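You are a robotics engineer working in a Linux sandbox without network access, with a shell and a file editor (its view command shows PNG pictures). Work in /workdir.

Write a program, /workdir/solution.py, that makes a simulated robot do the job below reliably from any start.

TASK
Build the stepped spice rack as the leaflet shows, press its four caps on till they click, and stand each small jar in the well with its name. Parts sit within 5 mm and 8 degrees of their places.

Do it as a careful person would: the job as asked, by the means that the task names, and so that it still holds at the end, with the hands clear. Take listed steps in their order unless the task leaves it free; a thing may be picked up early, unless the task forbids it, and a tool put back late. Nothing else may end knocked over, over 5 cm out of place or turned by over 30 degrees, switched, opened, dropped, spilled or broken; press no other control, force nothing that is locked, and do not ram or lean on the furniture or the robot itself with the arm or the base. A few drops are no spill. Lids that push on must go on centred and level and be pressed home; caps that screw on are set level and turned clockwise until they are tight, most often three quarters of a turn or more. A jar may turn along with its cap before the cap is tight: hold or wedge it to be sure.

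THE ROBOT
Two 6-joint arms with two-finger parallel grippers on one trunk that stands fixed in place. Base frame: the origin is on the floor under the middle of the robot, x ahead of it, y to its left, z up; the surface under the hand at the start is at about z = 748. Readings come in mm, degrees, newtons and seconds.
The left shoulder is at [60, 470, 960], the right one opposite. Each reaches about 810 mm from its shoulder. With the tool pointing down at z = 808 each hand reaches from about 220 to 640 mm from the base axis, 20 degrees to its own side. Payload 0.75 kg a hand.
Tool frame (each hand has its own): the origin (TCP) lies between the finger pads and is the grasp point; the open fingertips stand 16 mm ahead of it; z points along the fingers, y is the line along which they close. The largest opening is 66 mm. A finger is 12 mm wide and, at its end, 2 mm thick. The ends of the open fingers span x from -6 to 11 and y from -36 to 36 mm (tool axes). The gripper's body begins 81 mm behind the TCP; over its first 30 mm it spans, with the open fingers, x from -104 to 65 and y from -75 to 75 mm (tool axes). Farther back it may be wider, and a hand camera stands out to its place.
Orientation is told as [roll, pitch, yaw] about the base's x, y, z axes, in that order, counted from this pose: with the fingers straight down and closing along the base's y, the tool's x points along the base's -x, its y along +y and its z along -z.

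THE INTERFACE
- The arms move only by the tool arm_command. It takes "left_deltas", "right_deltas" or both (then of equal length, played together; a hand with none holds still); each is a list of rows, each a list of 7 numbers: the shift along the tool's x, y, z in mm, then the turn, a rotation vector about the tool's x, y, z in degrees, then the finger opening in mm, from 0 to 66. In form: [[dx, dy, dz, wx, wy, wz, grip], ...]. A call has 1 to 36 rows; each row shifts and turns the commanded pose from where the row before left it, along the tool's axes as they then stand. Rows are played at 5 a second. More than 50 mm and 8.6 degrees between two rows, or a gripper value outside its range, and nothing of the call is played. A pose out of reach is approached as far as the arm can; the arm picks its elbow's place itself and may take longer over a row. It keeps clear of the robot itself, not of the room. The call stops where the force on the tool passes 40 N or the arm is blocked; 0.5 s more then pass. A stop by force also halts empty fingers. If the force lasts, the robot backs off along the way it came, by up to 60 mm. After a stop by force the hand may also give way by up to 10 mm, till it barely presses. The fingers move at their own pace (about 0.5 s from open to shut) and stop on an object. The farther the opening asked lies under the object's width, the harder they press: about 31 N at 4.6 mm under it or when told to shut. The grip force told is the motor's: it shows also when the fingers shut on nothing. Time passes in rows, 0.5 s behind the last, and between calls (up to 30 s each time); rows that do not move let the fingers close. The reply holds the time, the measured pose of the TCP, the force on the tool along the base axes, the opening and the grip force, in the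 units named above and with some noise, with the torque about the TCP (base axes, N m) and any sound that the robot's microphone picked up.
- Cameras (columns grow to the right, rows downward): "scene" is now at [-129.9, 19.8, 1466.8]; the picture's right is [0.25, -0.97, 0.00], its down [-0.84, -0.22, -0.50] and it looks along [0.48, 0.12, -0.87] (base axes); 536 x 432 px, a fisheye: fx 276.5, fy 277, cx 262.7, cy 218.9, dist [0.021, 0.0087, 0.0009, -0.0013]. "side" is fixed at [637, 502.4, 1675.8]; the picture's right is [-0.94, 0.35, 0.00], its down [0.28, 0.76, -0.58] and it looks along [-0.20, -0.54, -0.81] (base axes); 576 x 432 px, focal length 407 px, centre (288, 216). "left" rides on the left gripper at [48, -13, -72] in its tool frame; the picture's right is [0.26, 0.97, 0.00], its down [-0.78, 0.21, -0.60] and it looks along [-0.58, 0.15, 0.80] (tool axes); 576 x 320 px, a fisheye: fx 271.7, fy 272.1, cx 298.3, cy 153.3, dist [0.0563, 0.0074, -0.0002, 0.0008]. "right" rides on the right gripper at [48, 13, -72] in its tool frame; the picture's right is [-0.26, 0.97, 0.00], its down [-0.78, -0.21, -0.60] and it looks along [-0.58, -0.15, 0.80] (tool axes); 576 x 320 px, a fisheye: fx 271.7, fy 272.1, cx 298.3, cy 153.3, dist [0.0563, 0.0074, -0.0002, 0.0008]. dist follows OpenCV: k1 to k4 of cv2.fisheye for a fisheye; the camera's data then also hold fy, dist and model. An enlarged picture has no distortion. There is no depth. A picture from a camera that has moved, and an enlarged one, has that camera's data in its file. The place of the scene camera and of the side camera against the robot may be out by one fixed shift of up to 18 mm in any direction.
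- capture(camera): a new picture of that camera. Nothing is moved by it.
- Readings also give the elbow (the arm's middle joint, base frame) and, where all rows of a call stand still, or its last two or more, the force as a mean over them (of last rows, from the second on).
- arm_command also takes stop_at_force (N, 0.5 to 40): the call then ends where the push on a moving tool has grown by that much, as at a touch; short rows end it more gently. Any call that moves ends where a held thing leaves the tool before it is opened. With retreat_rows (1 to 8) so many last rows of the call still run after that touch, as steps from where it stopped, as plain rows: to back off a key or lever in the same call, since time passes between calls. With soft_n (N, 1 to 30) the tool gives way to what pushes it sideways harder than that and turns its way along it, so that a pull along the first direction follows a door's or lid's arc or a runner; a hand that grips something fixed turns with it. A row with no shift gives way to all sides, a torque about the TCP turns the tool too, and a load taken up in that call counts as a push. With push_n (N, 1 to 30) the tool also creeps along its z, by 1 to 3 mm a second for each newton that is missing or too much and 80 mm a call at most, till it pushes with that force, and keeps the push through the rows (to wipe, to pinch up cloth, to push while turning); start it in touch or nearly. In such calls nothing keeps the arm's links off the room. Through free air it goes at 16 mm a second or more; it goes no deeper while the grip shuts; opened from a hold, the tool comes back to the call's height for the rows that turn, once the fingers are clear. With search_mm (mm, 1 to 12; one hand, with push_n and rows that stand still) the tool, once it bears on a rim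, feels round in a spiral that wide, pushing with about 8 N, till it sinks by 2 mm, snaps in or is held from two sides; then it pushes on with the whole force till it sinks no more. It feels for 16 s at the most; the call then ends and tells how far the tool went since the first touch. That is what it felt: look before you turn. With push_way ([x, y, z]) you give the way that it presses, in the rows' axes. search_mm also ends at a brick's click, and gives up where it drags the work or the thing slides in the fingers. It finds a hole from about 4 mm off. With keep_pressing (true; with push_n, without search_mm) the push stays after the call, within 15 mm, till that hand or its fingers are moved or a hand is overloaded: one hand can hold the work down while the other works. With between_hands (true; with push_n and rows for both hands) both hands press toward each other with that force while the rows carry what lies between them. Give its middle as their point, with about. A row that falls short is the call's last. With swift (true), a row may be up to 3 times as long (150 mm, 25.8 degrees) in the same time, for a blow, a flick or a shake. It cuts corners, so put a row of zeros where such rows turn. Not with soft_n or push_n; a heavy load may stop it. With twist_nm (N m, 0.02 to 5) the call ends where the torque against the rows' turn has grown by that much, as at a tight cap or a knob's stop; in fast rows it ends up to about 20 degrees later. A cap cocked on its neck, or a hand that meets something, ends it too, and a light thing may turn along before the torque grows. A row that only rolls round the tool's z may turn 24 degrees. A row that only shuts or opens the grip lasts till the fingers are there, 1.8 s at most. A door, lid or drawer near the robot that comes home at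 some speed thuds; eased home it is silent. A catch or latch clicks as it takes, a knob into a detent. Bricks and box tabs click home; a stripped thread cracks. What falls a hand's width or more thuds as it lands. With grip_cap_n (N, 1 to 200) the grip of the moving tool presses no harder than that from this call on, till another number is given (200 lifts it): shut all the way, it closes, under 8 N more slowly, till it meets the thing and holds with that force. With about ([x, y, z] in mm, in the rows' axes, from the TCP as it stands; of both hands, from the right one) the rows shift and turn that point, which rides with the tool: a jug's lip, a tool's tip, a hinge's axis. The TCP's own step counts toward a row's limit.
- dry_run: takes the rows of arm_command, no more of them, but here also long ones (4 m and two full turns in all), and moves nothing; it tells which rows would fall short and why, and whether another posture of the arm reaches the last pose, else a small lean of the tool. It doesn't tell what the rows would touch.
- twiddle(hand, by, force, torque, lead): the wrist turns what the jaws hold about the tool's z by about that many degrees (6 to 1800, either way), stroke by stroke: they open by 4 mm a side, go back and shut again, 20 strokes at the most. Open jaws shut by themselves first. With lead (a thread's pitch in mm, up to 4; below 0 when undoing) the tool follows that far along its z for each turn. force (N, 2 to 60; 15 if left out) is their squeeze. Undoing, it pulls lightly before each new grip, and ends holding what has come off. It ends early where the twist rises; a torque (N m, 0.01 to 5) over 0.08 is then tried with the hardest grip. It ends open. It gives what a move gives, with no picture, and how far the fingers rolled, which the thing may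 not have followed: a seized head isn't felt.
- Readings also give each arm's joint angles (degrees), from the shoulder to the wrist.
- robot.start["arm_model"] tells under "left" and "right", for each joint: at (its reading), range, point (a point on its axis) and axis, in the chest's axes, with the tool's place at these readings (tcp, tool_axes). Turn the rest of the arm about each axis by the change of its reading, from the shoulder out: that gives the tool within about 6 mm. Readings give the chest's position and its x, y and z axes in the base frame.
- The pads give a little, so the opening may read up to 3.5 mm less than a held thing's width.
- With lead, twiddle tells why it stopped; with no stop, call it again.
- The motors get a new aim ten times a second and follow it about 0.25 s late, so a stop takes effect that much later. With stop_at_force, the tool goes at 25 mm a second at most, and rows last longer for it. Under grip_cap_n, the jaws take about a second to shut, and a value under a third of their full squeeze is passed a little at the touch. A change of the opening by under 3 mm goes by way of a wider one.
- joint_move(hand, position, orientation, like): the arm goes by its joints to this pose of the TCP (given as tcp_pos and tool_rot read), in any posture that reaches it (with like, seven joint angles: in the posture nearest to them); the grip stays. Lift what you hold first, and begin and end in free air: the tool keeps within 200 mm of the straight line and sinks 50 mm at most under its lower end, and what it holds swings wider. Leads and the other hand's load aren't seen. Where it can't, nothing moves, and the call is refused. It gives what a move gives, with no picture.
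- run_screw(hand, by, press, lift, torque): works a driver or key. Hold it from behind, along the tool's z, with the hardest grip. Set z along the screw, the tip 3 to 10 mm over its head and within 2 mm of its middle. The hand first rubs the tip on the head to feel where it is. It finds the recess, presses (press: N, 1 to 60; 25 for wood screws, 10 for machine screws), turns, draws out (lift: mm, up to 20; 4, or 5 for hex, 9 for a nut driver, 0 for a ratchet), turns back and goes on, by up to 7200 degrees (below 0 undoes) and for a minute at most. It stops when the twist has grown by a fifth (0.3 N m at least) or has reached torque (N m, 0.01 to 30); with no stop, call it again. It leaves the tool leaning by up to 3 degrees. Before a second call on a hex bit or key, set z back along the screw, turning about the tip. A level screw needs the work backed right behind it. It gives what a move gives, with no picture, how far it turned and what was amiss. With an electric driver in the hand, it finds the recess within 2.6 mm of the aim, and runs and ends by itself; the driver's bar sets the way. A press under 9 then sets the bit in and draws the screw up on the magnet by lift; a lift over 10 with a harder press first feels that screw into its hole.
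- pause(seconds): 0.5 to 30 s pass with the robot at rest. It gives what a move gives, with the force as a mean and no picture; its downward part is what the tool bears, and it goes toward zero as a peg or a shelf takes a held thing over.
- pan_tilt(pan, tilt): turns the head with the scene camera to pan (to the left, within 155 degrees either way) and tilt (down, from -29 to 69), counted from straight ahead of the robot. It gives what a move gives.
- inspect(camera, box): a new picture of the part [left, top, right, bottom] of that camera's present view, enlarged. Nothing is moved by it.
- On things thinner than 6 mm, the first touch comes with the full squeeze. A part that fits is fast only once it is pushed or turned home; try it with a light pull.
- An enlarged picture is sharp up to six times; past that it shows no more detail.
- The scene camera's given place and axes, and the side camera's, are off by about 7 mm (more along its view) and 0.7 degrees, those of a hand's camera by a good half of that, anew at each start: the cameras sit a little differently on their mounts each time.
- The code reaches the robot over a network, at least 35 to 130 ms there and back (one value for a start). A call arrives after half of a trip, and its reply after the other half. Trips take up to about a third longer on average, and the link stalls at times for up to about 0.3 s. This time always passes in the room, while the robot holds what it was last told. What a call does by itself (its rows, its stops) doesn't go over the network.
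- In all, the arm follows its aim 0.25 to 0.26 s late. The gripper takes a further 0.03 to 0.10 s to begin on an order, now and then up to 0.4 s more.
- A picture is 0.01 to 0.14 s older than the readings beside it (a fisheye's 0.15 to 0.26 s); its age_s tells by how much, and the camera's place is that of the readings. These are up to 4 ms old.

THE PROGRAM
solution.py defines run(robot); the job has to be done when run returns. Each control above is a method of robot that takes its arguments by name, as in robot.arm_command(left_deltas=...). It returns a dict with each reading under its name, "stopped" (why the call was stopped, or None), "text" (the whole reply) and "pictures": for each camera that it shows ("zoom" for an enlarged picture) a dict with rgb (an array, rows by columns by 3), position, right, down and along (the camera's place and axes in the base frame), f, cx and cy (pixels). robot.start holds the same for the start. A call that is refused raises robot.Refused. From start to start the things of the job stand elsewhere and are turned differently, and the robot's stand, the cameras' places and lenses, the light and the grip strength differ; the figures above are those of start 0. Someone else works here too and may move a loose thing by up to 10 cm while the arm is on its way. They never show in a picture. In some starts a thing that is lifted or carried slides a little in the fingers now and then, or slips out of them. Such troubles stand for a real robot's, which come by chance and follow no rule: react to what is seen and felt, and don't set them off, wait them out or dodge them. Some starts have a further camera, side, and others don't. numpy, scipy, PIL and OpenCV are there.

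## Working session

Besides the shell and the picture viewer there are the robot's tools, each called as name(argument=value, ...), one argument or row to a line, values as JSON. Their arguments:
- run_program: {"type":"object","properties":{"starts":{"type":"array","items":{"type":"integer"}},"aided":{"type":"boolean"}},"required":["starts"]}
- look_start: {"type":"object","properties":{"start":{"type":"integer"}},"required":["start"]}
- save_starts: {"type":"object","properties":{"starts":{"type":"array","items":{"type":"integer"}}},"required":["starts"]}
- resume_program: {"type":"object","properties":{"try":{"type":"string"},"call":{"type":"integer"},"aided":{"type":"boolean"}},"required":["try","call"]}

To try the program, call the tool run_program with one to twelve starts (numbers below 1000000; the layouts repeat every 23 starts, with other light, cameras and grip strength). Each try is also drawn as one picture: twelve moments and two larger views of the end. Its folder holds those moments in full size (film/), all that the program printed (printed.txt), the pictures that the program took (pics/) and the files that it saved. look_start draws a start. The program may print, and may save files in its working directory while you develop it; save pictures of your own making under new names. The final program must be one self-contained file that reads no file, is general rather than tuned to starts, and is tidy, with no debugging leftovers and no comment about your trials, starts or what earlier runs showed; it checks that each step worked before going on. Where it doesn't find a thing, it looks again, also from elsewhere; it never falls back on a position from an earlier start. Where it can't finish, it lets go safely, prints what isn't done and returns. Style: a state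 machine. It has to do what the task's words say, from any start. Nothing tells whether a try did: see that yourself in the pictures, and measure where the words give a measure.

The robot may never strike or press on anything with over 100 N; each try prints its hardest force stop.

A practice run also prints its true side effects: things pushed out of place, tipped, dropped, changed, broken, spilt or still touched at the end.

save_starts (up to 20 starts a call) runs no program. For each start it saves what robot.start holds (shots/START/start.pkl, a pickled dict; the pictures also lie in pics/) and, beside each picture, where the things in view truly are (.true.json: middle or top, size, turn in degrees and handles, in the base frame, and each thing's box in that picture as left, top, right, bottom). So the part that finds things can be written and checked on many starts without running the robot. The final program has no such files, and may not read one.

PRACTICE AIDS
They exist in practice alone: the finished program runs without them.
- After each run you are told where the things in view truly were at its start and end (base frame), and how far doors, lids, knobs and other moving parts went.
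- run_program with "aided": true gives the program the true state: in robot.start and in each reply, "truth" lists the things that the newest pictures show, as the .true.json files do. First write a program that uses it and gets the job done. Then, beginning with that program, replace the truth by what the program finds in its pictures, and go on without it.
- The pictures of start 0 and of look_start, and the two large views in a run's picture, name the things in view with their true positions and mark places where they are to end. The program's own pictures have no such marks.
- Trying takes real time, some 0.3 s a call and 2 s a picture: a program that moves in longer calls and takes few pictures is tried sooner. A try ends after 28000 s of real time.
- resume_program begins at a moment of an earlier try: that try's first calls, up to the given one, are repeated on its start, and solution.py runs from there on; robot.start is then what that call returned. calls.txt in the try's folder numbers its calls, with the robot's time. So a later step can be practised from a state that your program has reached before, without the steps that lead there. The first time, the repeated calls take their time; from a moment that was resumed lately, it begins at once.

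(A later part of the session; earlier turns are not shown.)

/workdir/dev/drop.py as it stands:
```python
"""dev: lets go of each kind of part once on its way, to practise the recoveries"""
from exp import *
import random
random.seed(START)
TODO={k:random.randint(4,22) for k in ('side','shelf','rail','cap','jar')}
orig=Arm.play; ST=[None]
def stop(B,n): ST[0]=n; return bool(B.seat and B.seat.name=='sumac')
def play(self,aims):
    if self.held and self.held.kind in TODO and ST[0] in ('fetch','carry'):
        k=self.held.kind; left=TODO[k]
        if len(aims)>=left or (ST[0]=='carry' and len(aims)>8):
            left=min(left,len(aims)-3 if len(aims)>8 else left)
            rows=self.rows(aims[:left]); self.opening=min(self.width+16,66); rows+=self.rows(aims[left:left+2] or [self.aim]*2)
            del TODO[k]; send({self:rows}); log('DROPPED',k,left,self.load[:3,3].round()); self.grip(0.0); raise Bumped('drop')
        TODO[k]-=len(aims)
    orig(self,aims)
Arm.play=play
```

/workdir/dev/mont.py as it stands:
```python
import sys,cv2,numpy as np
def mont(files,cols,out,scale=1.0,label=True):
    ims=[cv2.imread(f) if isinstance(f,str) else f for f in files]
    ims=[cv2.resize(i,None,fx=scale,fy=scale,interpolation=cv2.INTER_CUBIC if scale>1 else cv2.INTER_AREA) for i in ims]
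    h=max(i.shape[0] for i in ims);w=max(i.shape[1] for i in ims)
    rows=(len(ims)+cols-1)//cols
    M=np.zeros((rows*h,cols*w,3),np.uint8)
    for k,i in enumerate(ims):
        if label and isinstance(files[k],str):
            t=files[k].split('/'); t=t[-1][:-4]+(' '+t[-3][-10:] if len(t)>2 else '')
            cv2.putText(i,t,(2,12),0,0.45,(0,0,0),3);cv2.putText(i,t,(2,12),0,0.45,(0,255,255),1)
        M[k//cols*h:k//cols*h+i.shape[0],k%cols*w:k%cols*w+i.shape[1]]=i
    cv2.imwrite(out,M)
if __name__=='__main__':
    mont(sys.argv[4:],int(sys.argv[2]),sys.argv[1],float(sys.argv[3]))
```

View /workdir/v/a1.png

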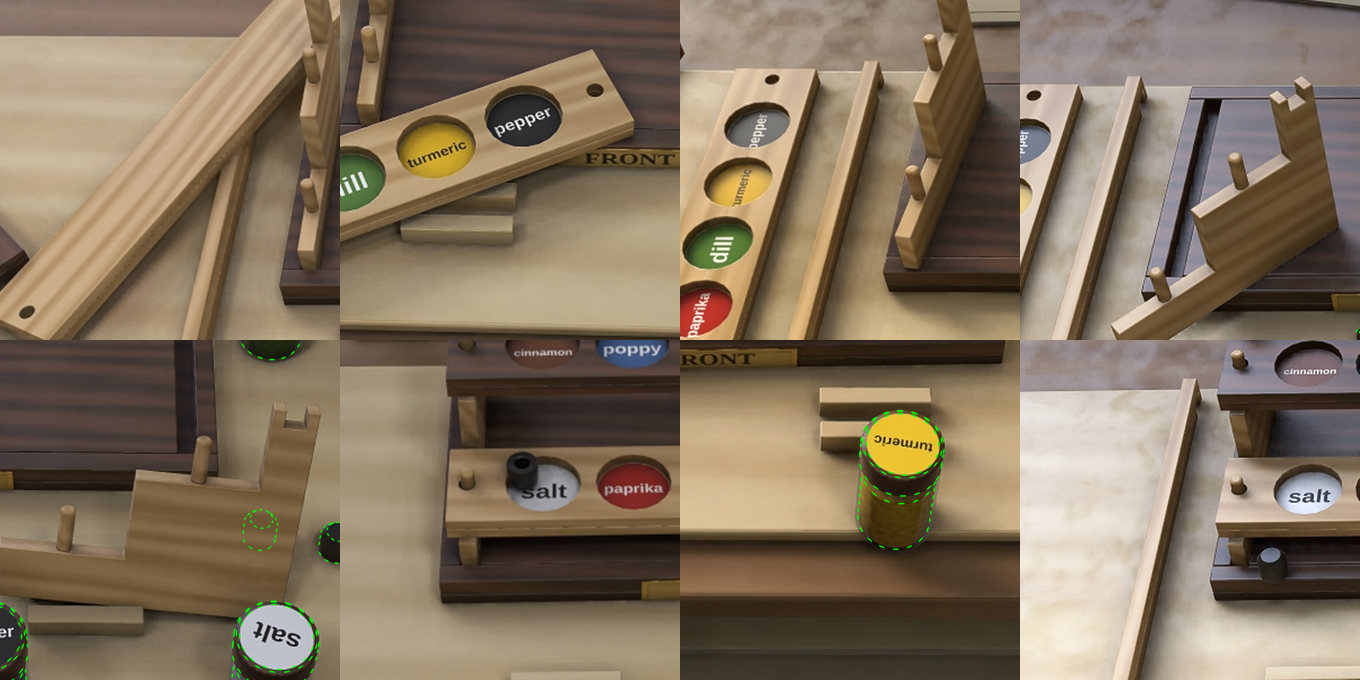

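```bash
cd /workdir; sed -n '/STEP right side/,/search call 180/p' runs/040_start121/log.txt | grep -av "rival\|own " | cut -c1-170 | head -70; sed -n '/search call 59/,/STEP right side/p' runs/040_start121/log.txt | grep -a "STEP\|IN?\|STAYS"
```

```text
STEP right side cost 10.3 [('right', 507.0, -47.0)] grasp [-9.  0. 71.] tilt 10
[fetch call 92 t 238 cpu 91 real 462]
   look 23 sup 0.85 518 | side 0.87 169 w0.79 (0.7 0 -0.8 0 -0.1 0.2) | cam (-0.7 -0.3 -0.7 -0.1 -0.2 0.1)
     near pepper 0.00 of 0 [0. 0. 0.]
   look 24 sup 0.84 173 | side 0.75 75 w0.68 (0.1 0.8 -0.2 0 0 0.5) | cam (0.6 0.4 0.3 -0.2 0.1 0)
  before closing [ 2.96  0.51  0.3  -0.18 -0.09  0.32]
  width 9.3
[carry call 101 t 257 cpu 92 real 477]
[insert call 102 t 262 cpu 92 real 480]
   look 25 sup 0.83 314 | side 0.84 52 w0.64 (-1.1 0.1 3.3 -0.3 0.2 -0.6) | plinth 0.90 105 w0.86 (-0.7 0.1 0 0 0 -0.2) | cam (-0.3 -0.3 -0.8 0.3 0.1 -0.1)
  hover miss 1 [[-0.8, 0.5, -2.4], [-0.9, 0.0, -1.0]]
  hover miss 1 [[-0.8, 0.4, -2.5], [-0.9, -0.1, -1.1]]
  hover miss 1 [[-0.7, 0.4, -2.2], [-0.8, -0.1, -1.0]]
  felt [[-2.2, -0.5, 4.9], [-2.2, 0.1, 4.5]]
   look 26 sup 0.85 241 | side 0.88 7 w0.75 (0 0.4 0 0 0 0.1) | plinth 0.84 80 w0.76 (0.2 -0.3 0 0 0 0.1) | cam (0.2 -0.4 -0.2 0 0.1 0)
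  IN? True [[12.4, -2.2, 40.6], [26.0, 2.0, -21.9]]
  BUMPED out of reach
[recover call 110 t 273 cpu 94 real 497]
  rack [(1.01, [-0.0, -0.1, -0.1]), (0.93, [-0.2, -0.1, -0.1]), (0.93, [-0.2, -0.1, -0.1])]
[carry call 114 t 278 cpu 94 real 504]
   look 27 sup 0.71 330 | side 0.54 65 w0.24 (-0.8 -1.1 0.6 1.0 -1.2 0.2) | cam (-0.8 -0.2 0.1 0.3 -0.1 0.1)
   look 28 sup 0.80 181 | side 0.67 54 w0.58 (1.8 -5.0 0.2 -0.1 -0.3 1.7) | cam (0 -0.1 -0.6 -0.2 -0.2 0)
[choose call 121 t 289 cpu 96 real 518]
STEP right side cost 9.2 [('right', 506.0, -47.0)] grasp [-9.  0. 71.] tilt 10
[fetch call 121 t 289 cpu 96 real 518]
   DRIFT [ 0.95 -2.39 -6.81]
   look 29 sup 0.84 531 | side 0.83 164 w0.59 (-0.2 1.0 -0.2 0.2 0.1 -0.1) | cam (-0.1 0.8 1.6 0 0 -0.1)
     near pepper 0.00 of 0 [0. 0. 0.]
   look 30 sup 0.83 167 | side 0.75 73 w0.56 (-0.2 0.9 -0.3 0 0 0.3) | cam (-0.5 0.5 -0.6 -0.3 0.1 -0.1)
  before closing [ 1.87  0.39  1.98 -0.22  0.32  0.03]
  width 9.2
[carry call 130 t 299 cpu 96 real 528]
[insert call 131 t 303 cpu 96 real 532]
   look 31 sup 0.84 324 | side 0.79 48 w0.51 (-0.8 -0.2 2.0 -0.2 -0.5 -0.5) | plinth 0.94 105 w0.89 (-0.1 0.1 0 0 0 0.1) | cam (0.8 -0.5 -0.4 0.3 0 0.1)
  hover miss 1 [[-0.9, 0.9, 1.4], [-1.0, 0.8, 2.1]]
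  hover miss 1 [[-0.1, 0.1, 1.3], [-0.1, 0.2, 1.8]]
  felt [[-0.2, 0.8, 7.2], [-0.2, 0.9, 6.9]]
   look 32 sup 0.85 273 | side 0.79 37 w0.67 (0.1 0.2 0.1 -0.1 -0.1 0) | plinth 0.89 83 w0.81 (0.1 -0.1 0 0 0 0.1) | cam (0 -0.4 -0.4 0.1 0.1 0)
  IN? True [[-1.0, -1.1, 2.4], [-0.8, 0.1, 10.0]]
[insert call 139 t 316 cpu 98 real 551]
   look 33 sup 0.83 273 | side 0.80 44 w0.55 (-0.4 0.2 -0.2 0.2 0.5 0.3) | plinth 0.90 87 w0.83 (0 0.2 0 0 0 -0.1) | cam (0.4 0.2 -0.3 0 0 0)
  hover miss 1 [[-1.4, 1.0, -2.2], [-1.4, 0.8, -1.4]]
  hover miss 1 [[-0.7, 0.1, -2.3], [-0.8, 0.1, -1.5]]
  felt [[-0.7, -0.6, 3.8], [-0.7, 0.5, 4.1]]
   look 34 sup 0.87 258 | side 0.96 23 w0.87 (0.1 0.2 1.5 0 0.2 0) | plinth 0.88 81 w0.81 (-0.3 -0.5 0 0 0 -0.1) | cam (0.3 -0.2 0.1 0 0.1 0)
  IN? True [[-0.9, -0.8, 12.3], [-0.8, 1.1, 17.6]]
[insert call 147 t 329 cpu 100 real 572]
   look 35 sup 0.89 208 | side 0.94 15 w0.86 (-0.5 -0.3 -0.1 0 0.6 0.1) | plinth 0.89 67 w0.84 (0.1 0.1 0 0 0 0) | cam (0.2 0.1 0.4 0 0.2 0)
[recover call 149 t 329 cpu 101 real 576]
  rack [(0.99, [-0.1, -0.1, -0.1]), (0.91, [-0.3, -0.2, -0.1]), (0.91, [-0.3, -0.2, -0.1])]
[carry call 153 t 334 cpu 101 real 582]
   DRIFT [-0.26 -2.78 -6.65]
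   look 36 sup 0.73 290 | side 0.46 37 w0.28 (-0.6 -1.4 -1.8 1.1 1.0 -0.9) | cam (-0.4 0 0 0 0 0.2)
   look 37 sup 0.74 163 | side 0.39 24 w0.23 (5.0 -2.7 -0.5 0 -2.5 -0.1) | cam (-0.6 0.5 0.5 -0.2 -0.2 -0.1)
[lose call 161 t 345 cpu 102 real 597]
[search call 161 t 345 cpu 102 real 597]
  rack [(0.98, [0.2, 0.1, -0.0]), (0.9, [0.1, 0.0, -0.0]), (0.9, [0.1, 0.1, -0.0])]
   look 38 sup 0.90 164 | cam (0.3 -0.4 -0.5 0.1 0 0)
   look 39 sup 0.93 262 | cam (-0.2 0.8 1.3 -0.1 0 -0.1)
   look 40 sup 0.83 259 | cam (-0.3 0 -0.4 0 0 0.1)
   look 41 sup 0.95 306 | cam (0.4 -0.1 -0.4 0 0 -0.2)
[choose call 180 t 394 cpu 135 real 671]
[make_way call 180 t 394 cpu 135 real 671]
[choose call 180 t 394 cpu 135 real 671]
[make_way call 180 t 394 cpu 135 real 672]
[choose call 180 t 394 cpu 136 real 672]
[make_way call 180 t 394 cpu 136 real 672]
[lose call 180 t 394 cpu 136 real 672]
[search call 180 t 394 cpu 136 real 672]
STEP right side cost 9.4 [('right', 506.0, -47.0)] grasp [14.  0. 59.] tilt 20
STEP left side cost 5.0 [('left', 507.0, 243.0)] grasp [20.  0. 58.] tilt 0
  IN? True [[-0.4, 0.4, 4.1], [-0.4, 0.7, 6.4]]
  STAYS [[0.3, -0.4, 0.6], [0.3, -0.2, 0.4]]
STEP right side cost 10.3 [('right', 507.0, -47.0)] grasp [-9.  0. 71.] tilt 10
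```

```bash
cd /workdir; for n in 26 32 34 35; do grep -a -B9 "look $n " runs/040_start121/log.txt | awk '/own/{p=1} p' | cut -c1-110; done; cd runs/040_start121; python ../../dev/mont.py /workdir/v/a1.png 2 0.62 fit025.jpg fit026.jpg fit034.jpg fit035.jpg
```

```text
      own 1.11 0.78 35 w0.50
      rival 1.08 0.82 32 w0.56 [-1.8, 0.4, 6.5, 1.5, -3.5, -0.3]
      rival 1.04 0.83 34 w0.46 [-2.6, 0.3, 5.9, -0.2, 1.2, 0.1]
      rival 0.93 0.69 31 w0.53 [-5.3, 1.0, -2.3, 0.3, 3.1, 0.4]
      rival 1.21 0.89 8 w0.83 [19.0, 0.4, 4.4, -0.0, -24.5, -1.3]
   look 26 sup 0.85 241 | side 0.88 7 w0.75 (0 0.4 0 0 0 0.1) | plinth 0.84 80 w0.76 (0.2 -0.3 0 0 0 0.1) | ca
      own 0.64 0.49 23 w0.14
      rival 1.02 0.77 36 w0.54 [-1.0, -0.7, 3.3, 0.0, 1.1, -0.7]
      rival 0.84 0.63 24 w0.48 [6.0, -0.4, 9.2, 1.8, -6.9, -0.7]
      rival 0.93 0.73 35 w0.45 [-2.1, -0.7, 2.8, -0.1, 1.8, -0.7]
      rival 0.88 0.70 38 w0.38 [-4.8, -0.0, 1.9, 0.0, 3.4, -0.3]
      rival 0.95 0.74 23 w0.48 [-24.9, 0.1, 8.8, -0.5, 25.0, -1.4]
   look 32 sup 0.85 273 | side 0.79 37 w0.67 (0.1 0.2 0.1 -0.1 -0.1 0) | plinth 0.89 83 w0.81 (0.1 -0.1 0 0 0 
      own 1.16 0.80 44 w0.55
      rival 1.00 0.78 43 w0.47 [-1.2, 0.0, -0.1, -0.1, 0.7, -0.0]
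   look 33 sup 0.83 273 | side 0.80 44 w0.55 (-0.4 0.2 -0.2 0.2 0.5 0.3) | plinth 0.90 87 w0.83 (0 0.2 0 0 0 -
  hover miss 1 [[-1.4, 1.0, -2.2], [-1.4, 0.8, -1.4]]
  hover miss 1 [[-0.7, 0.1, -2.3], [-0.8, 0.1, -1.5]]
  felt [[-0.7, -0.6, 3.8], [-0.7, 0.5, 4.1]]
      own 1.01 0.72 28 w0.44
      rival 0.91 0.72 28 w0.44 [-0.3, 0.1, 0.1, 0.1, 0.2, 0.0]
      rival 1.27 0.92 23 w0.78 [-3.1, 0.4, 9.6, 1.8, 1.9, -0.1]
   look 34 sup 0.87 258 | side 0.96 23 w0.87 (0.1 0.2 1.5 0 0.2 0) | plinth 0.88 81 w0.81 (-0.3 -0.5 0 0 0 -0.
      own 1.01 0.72 28 w0.44
      rival 0.91 0.72 28 w0.44 [-0.3, 0.1, 0.1, 0.1, 0.2, 0.0]
      rival 1.27 0.92 23 w0.78 [-3.1, 0.4, 9.6, 1.8, 1.9, -0.1]
   look 34 sup 0.87 258 | side 0.96 23 w0.87 (0.1 0.2 1.5 0 0.2 0) | plinth 0.88 81 w0.81 (-0.3 -0.5 0 0 0 -0.
  IN? True [[-0.9, -0.8, 12.3], [-0.8, 1.1, 17.6]]
[insert call 147 t 329 cpu 100 real 572]
      own 1.02 0.91 20 w0.11
      rival 1.24 0.89 25 w0.77 [-2.6, 0.0, -2.1, -0.2, 1.3, -0.1]
      rival 1.30 0.93 14 w0.85 [13.5, -0.2, 1.3, -0.2, -24.5, 0.2]
   look 35 sup 0.89 208 | side 0.94 15 w0.86 (-0.5 -0.3 -0.1 0 0.6 0.1) | plinth 0.89 67 w0.84 (0.1 0.1 0 0 0 
```

View /workdir/v/a1.png

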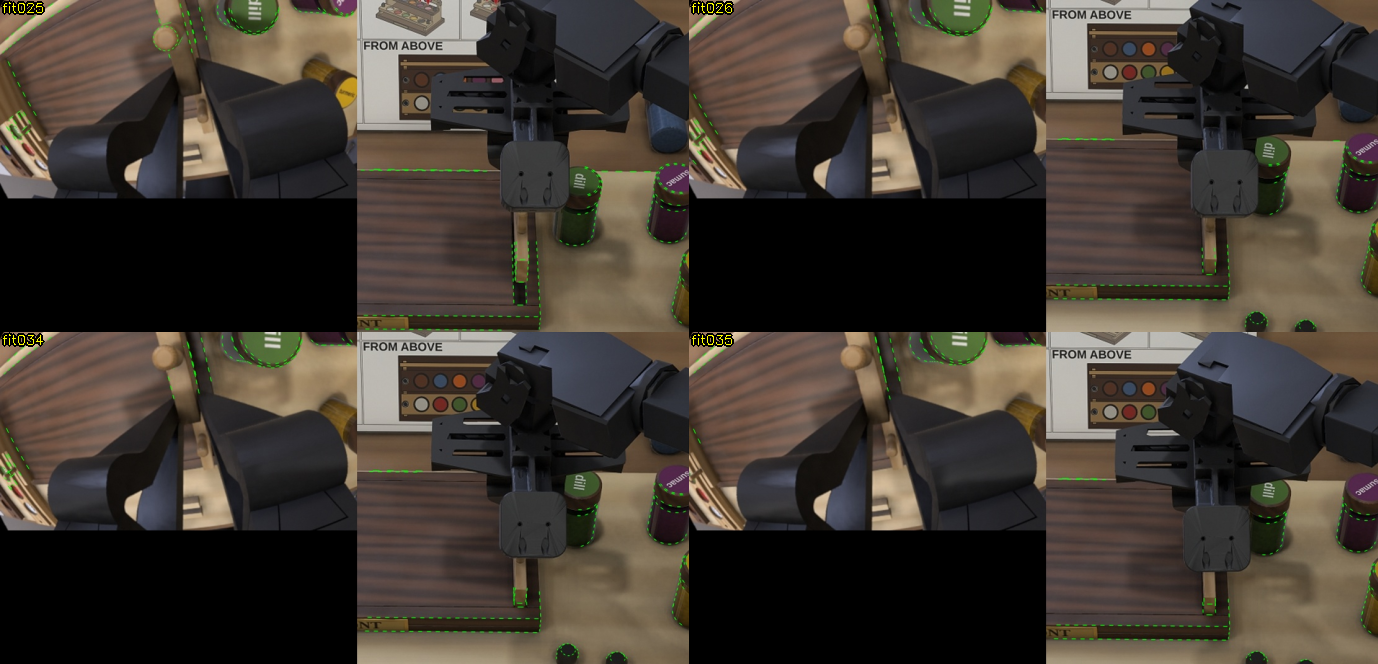

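```bash
cd /workdir; for d in runs/029_start* runs/033_start* runs/038_start* runs/040_start*; do awk -v d=$d '/^STEP/{if(s!="")print s, "n="n, c; s=""; n=0;c=""; if($3=="side"){i=index($0,"grasp"); s=substr($0,i)}} /IN\?/{n++; c=c" "last} /look/{split($0,a,"|"); split(a[2],b," "); last=b[3]}' $d/log.txt; done | grep -v "n=0" | sed 's/  */ /g; s/\[ /[/' | sort | awk -F' tilt ' '{split($2,a," "); k=$1; t[k]=t[k]" "a[2]"("a[3]")"} END{for(k in t) print k, t[k]}' | sed 's/n=//g' | sort
```

```text
grasp [-0. 0. 73.]  1(57) 3(43) 6(78)
grasp [-12. 0. 70.]  1(30) 1(34) 6(39)
grasp [-3. 0. 73.]  6(65)
grasp [-6. 0. 73.]  1(38) 6(61)
grasp [-9. 0. 71.]  1(23) 1(37) 1(39) 1(7) 2(37) 2(38) 2(38) 2(42)
grasp [-9. 0. 72.]  1(30) 1(33) 1(34) 1(37) 1(37) 2(40) 3(38)
grasp [11. 0. 59.]  1(29) 1(38) 1(38) 1(41) 1(43) 1(44) 1(54) 2(75) 6(36) 6(49) 6(58)
grasp [14. 0. 59.]  1(53) 1(55) 1(57) 1(57) 1(57) 1(58) 1(60) 1(60) 5(54) 6(70) 6(74)
grasp [17. 0. 59.]  1(60) 1(66) 1(68) 1(68) 1(71) 1(71) 1(72) 1(72) 1(72) 1(72) 1(73) 1(73) 1(73) 1(73) 1(73) 1(74) 1(74) 1(75) 1(76) 1(76) 2(72) 2(80) 6(89) 6(92)
grasp [2. 0. 72.]  2(75) 6(79) 6(82)
grasp [20. 0. 58.]  1(80) 1(80) 1(81) 1(82) 1(83) 1(84) 1(89) 6(103)
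grasp [34. 0. 66.]  1(32) 1(48)
grasp [39. -0. 67.]  1(22) 1(26) 1(30)
grasp [42. 0. 66.]  6(95)
grasp [70. -0. 86.]  1(13)
grasp [8. 0. 58.]  1(45) 1(45) 1(46)
```

```bash
cd /workdir/dev; sed -n 43,108p parts/p30_shapes.py; sed -n '/^class Finder/,$p' parts/p57_finder.py | sed -n '1,48p'
```

```text
    def ring(self, x, y, z, radius, faces=None):
        """A circular edge; a soft one between two faces shows only where it is the silhouette."""
        self.rings.append((np.array([x, y, z], float), radius, faces))
        return self

    def lathe(self, x, y, profile):
        """Silhouette of a (radius, z) profile, given from the bottom up."""
        self.turned += [(np.array([x, y, 0.0]), a, b) for a, b in zip(profile, profile[1:])]
        steps = np.diff(profile, axis=0)
        for (radius, z), *faces in zip(profile[1:], steps, steps[1:]):
            self.ring(x, y, z, radius, faces)
        return self

    def corners(self):
        """For each box and drum, points whose hull it is."""
        angle = np.arange(12) * math.pi / 6
        circle = np.c_[np.cos(angle), np.sin(angle), np.zeros(12)]
        found = [np.array(list(itertools.product(*zip(low, high)))) for low, high in self.boxes]
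        return found + [np.vstack([radius * circle + (x, y, z) for z in ends])
                        for x, y, radius, *ends in self.drums]

    def bounds(self):
        lows = [low for low, _ in self.boxes] + [(x - r, y - r, z) for x, y, r, z, _ in self.drums]
        highs = [top for _, top in self.boxes] + [(x + r, y + r, z) for x, y, r, _, z in self.drums]
        return np.min(lows, axis=0), np.max(highs, axis=0)

    @property
    def middle(self):
        return np.mean(self.bounds(), axis=0)

    def outline(self, eye, focal, pitch):
        """Points about pitch pixels apart on all edges, and half the edge piece at each."""
        lines = list(self.lines)
        for centre, (r0, z0), (r1, z1) in self.turned:
            seen = eye - centre
            distance = math.hypot(seen[0], seen[1])
            facing = (r0 + (seen[2] - z0) * (r1 - r0) / (z1 - z0)) / max(distance, 1e-6)
            if abs(facing) < 1.0:
                for side in (-1.0, 1.0):
                    angle = math.atan2(seen[1], seen[0]) + side * math.acos(facing)
                    out = np.array([math.cos(angle), math.sin(angle), 0.0])
                    lines.append((centre + r0 * out + z0 * UP, centre + r1 * out + z1 * UP))
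        points, halves = [np.zeros((0, 3))], [np.zeros((0, 3))]
        if lines:
            starts, ends = np.array(lines).transpose(1, 0, 2)
            away = np.linalg.norm(np.linspace(starts, ends, 3) - eye, axis=2).mean(axis=0)
            pixels = np.linalg.norm(ends - starts, axis=1) * focal / away
            counts = np.clip(np.rint(pixels / pitch), 1, 60).astype(int)
            pieces = np.repeat((ends - starts) / counts[:, None], counts, axis=0)
            number = np.arange(len(pieces)) - np.repeat(np.cumsum(counts) - counts, counts)
            points.append(np.repeat(starts, counts, axis=0) + (number[:, None] + 0.5) * pieces)
            halves.append(0.38 * pieces)
        for centre, radius, faces in self.rings:
            pixels = radius * focal / length(centre - eye)
            count = int(np.clip(2 * math.pi * pixels / pitch, 10 + 6 * (pixels > 16.0), 48))
            angle = np.arange(count) * 2 * math.pi / count
            out = np.c_[np.cos(angle), np.sin(angle), np.zeros(count)]
            if faces:
                sight = eye - centre - radius * out
                below, above = (rise * (sight * out).sum(axis=1) > run * sight[:, 2]
                                for run, rise in faces)
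                out = out[below != above]
            half = radius * min(2.4 / count, math.sqrt(0.5 / pixels))
            points.append(centre + radius * out)
            halves.append(out[:, (1, 0, 2)] * (-half, half, 0.0))
        return np.vstack(points), np.vstack(halves)
class Finder:
    """Looks for parts that are not yet known, in pictures taken from one place."""

    ENOUGH = {"plinth": 0.65, "leaflet": 0.45, "side": 0.62, "shelf": 0.7, "rail": 0.65,
              "jar": 0.55, "cap": 0.5}

    def __init__(self, views, known, hints, witnesses=(), low=BENCH_LOW, high=BENCH_HIGH):
        self.hints = hints
        self.views = list(views) + [view for view in witnesses if view not in views]
        self.known = list(known)
        self.board = next(part for part in known if part.kind == "board")
        self.low = np.maximum(low, self.board.position[:2] + TABLE_LOW)
        self.high = np.minimum(high, self.board.position[:2] + TABLE_HIGH)
        self.plan = Plan(views, self.low - 160.0, self.high + 160.0)
        for part in known:
            if part is not self.board:
                self.cover(part)

    def cover(self, part):
        """Small and printed parts are blanked out, lest their edges be taken for another part."""
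        self.plan.cover(part, wholly=part.kind in ("leaflet", "shelf", "jar", "cap"))

    def seeing(self, part):
        corners = place(part.frame, np.vstack(part.shape.corners()))
        return [view for view in self.views if view.inside(view.project(corners), -20.0).any()
                and length(part.middle - view.position) < 2.0 * view.focal[0]]

    def settle(self, part):
        """Fits a part's pose to the pictures; tells how well its outline is borne out."""
        views = self.seeing(part)
        if not views:
            return 0.0
        along_ray = np.r_[10.0 * unit(part.middle - self.plan.eye), 0.0, 0.0, 0.0]
        if part.fallen:
            scatter = np.c_[spread(3.0, (5.0, 5.0, 1.5)), 1.5 * along_ray]
        elif part.kind == "shelf":
            scatter = np.c_[own_spread(part.frame, 3.0, (1.5, 5.0, 1.0)), along_ray]
        elif part.kind == "rail":
            scatter = own_spread(part.frame, (2.5, 10.0, 0.5), (0.0, 0.0, 1.2))
        elif part.kind == "side":
            scatter = own_spread(part.frame, (2.5, 3.5, 0.5), (2.0, 0.0, 1.2))
        else:
            scatter = part.doubt((2.5, 2.5, 0.5), (0.0, 0.0, 6.0 if part.round else 1.2))[1]
        fit = Fit(views, [part], [Unknown(part, scatter, part.middle)], self.known)
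        share, count = fit.run(0 if part.round else 300, 1 + 2 * part.fallen).support()
        if part.kind == "shelf" and share > 0.5:
            self.bring_to_rest(part)
            fit = Fit(views, [part], [Unknown(part, scatter[:, :6] / 2, part.middle)], self.known)
```

```bash
cd /workdir; wc -l dev/parts/*.py; cat solution.py; ls runs | tail -12
```

```text
   102 dev/parts/p10_geometry.py
    94 dev/parts/p20_kinematics.py
   159 dev/parts/p30_shapes.py
   173 dev/parts/p35_kit.py
   291 dev/parts/p40_fitting.py
    43 dev/parts/p45_gripper.py
   325 dev/parts/p50_arm.py
    99 dev/parts/p55_plan.py
   303 dev/parts/p57_finder.py
   316 dev/parts/p70_planning.py
   399 dev/parts/p75_world.py
   165 dev/parts/p80_seats.py
   704 dev/parts/p90_machine.py
  3173 total
import sys,os; sys.path.insert(0,'/workdir/dev')
os.environ['OMP_NUM_THREADS']='1'
from drop import go,stop
def run(robot): go(robot,None,stop)
038_start121
038_start122
038_start130
039_start122
040_start113
040_start115
040_start116
040_start117
040_start118
040_start119
040_start120
040_start121
```

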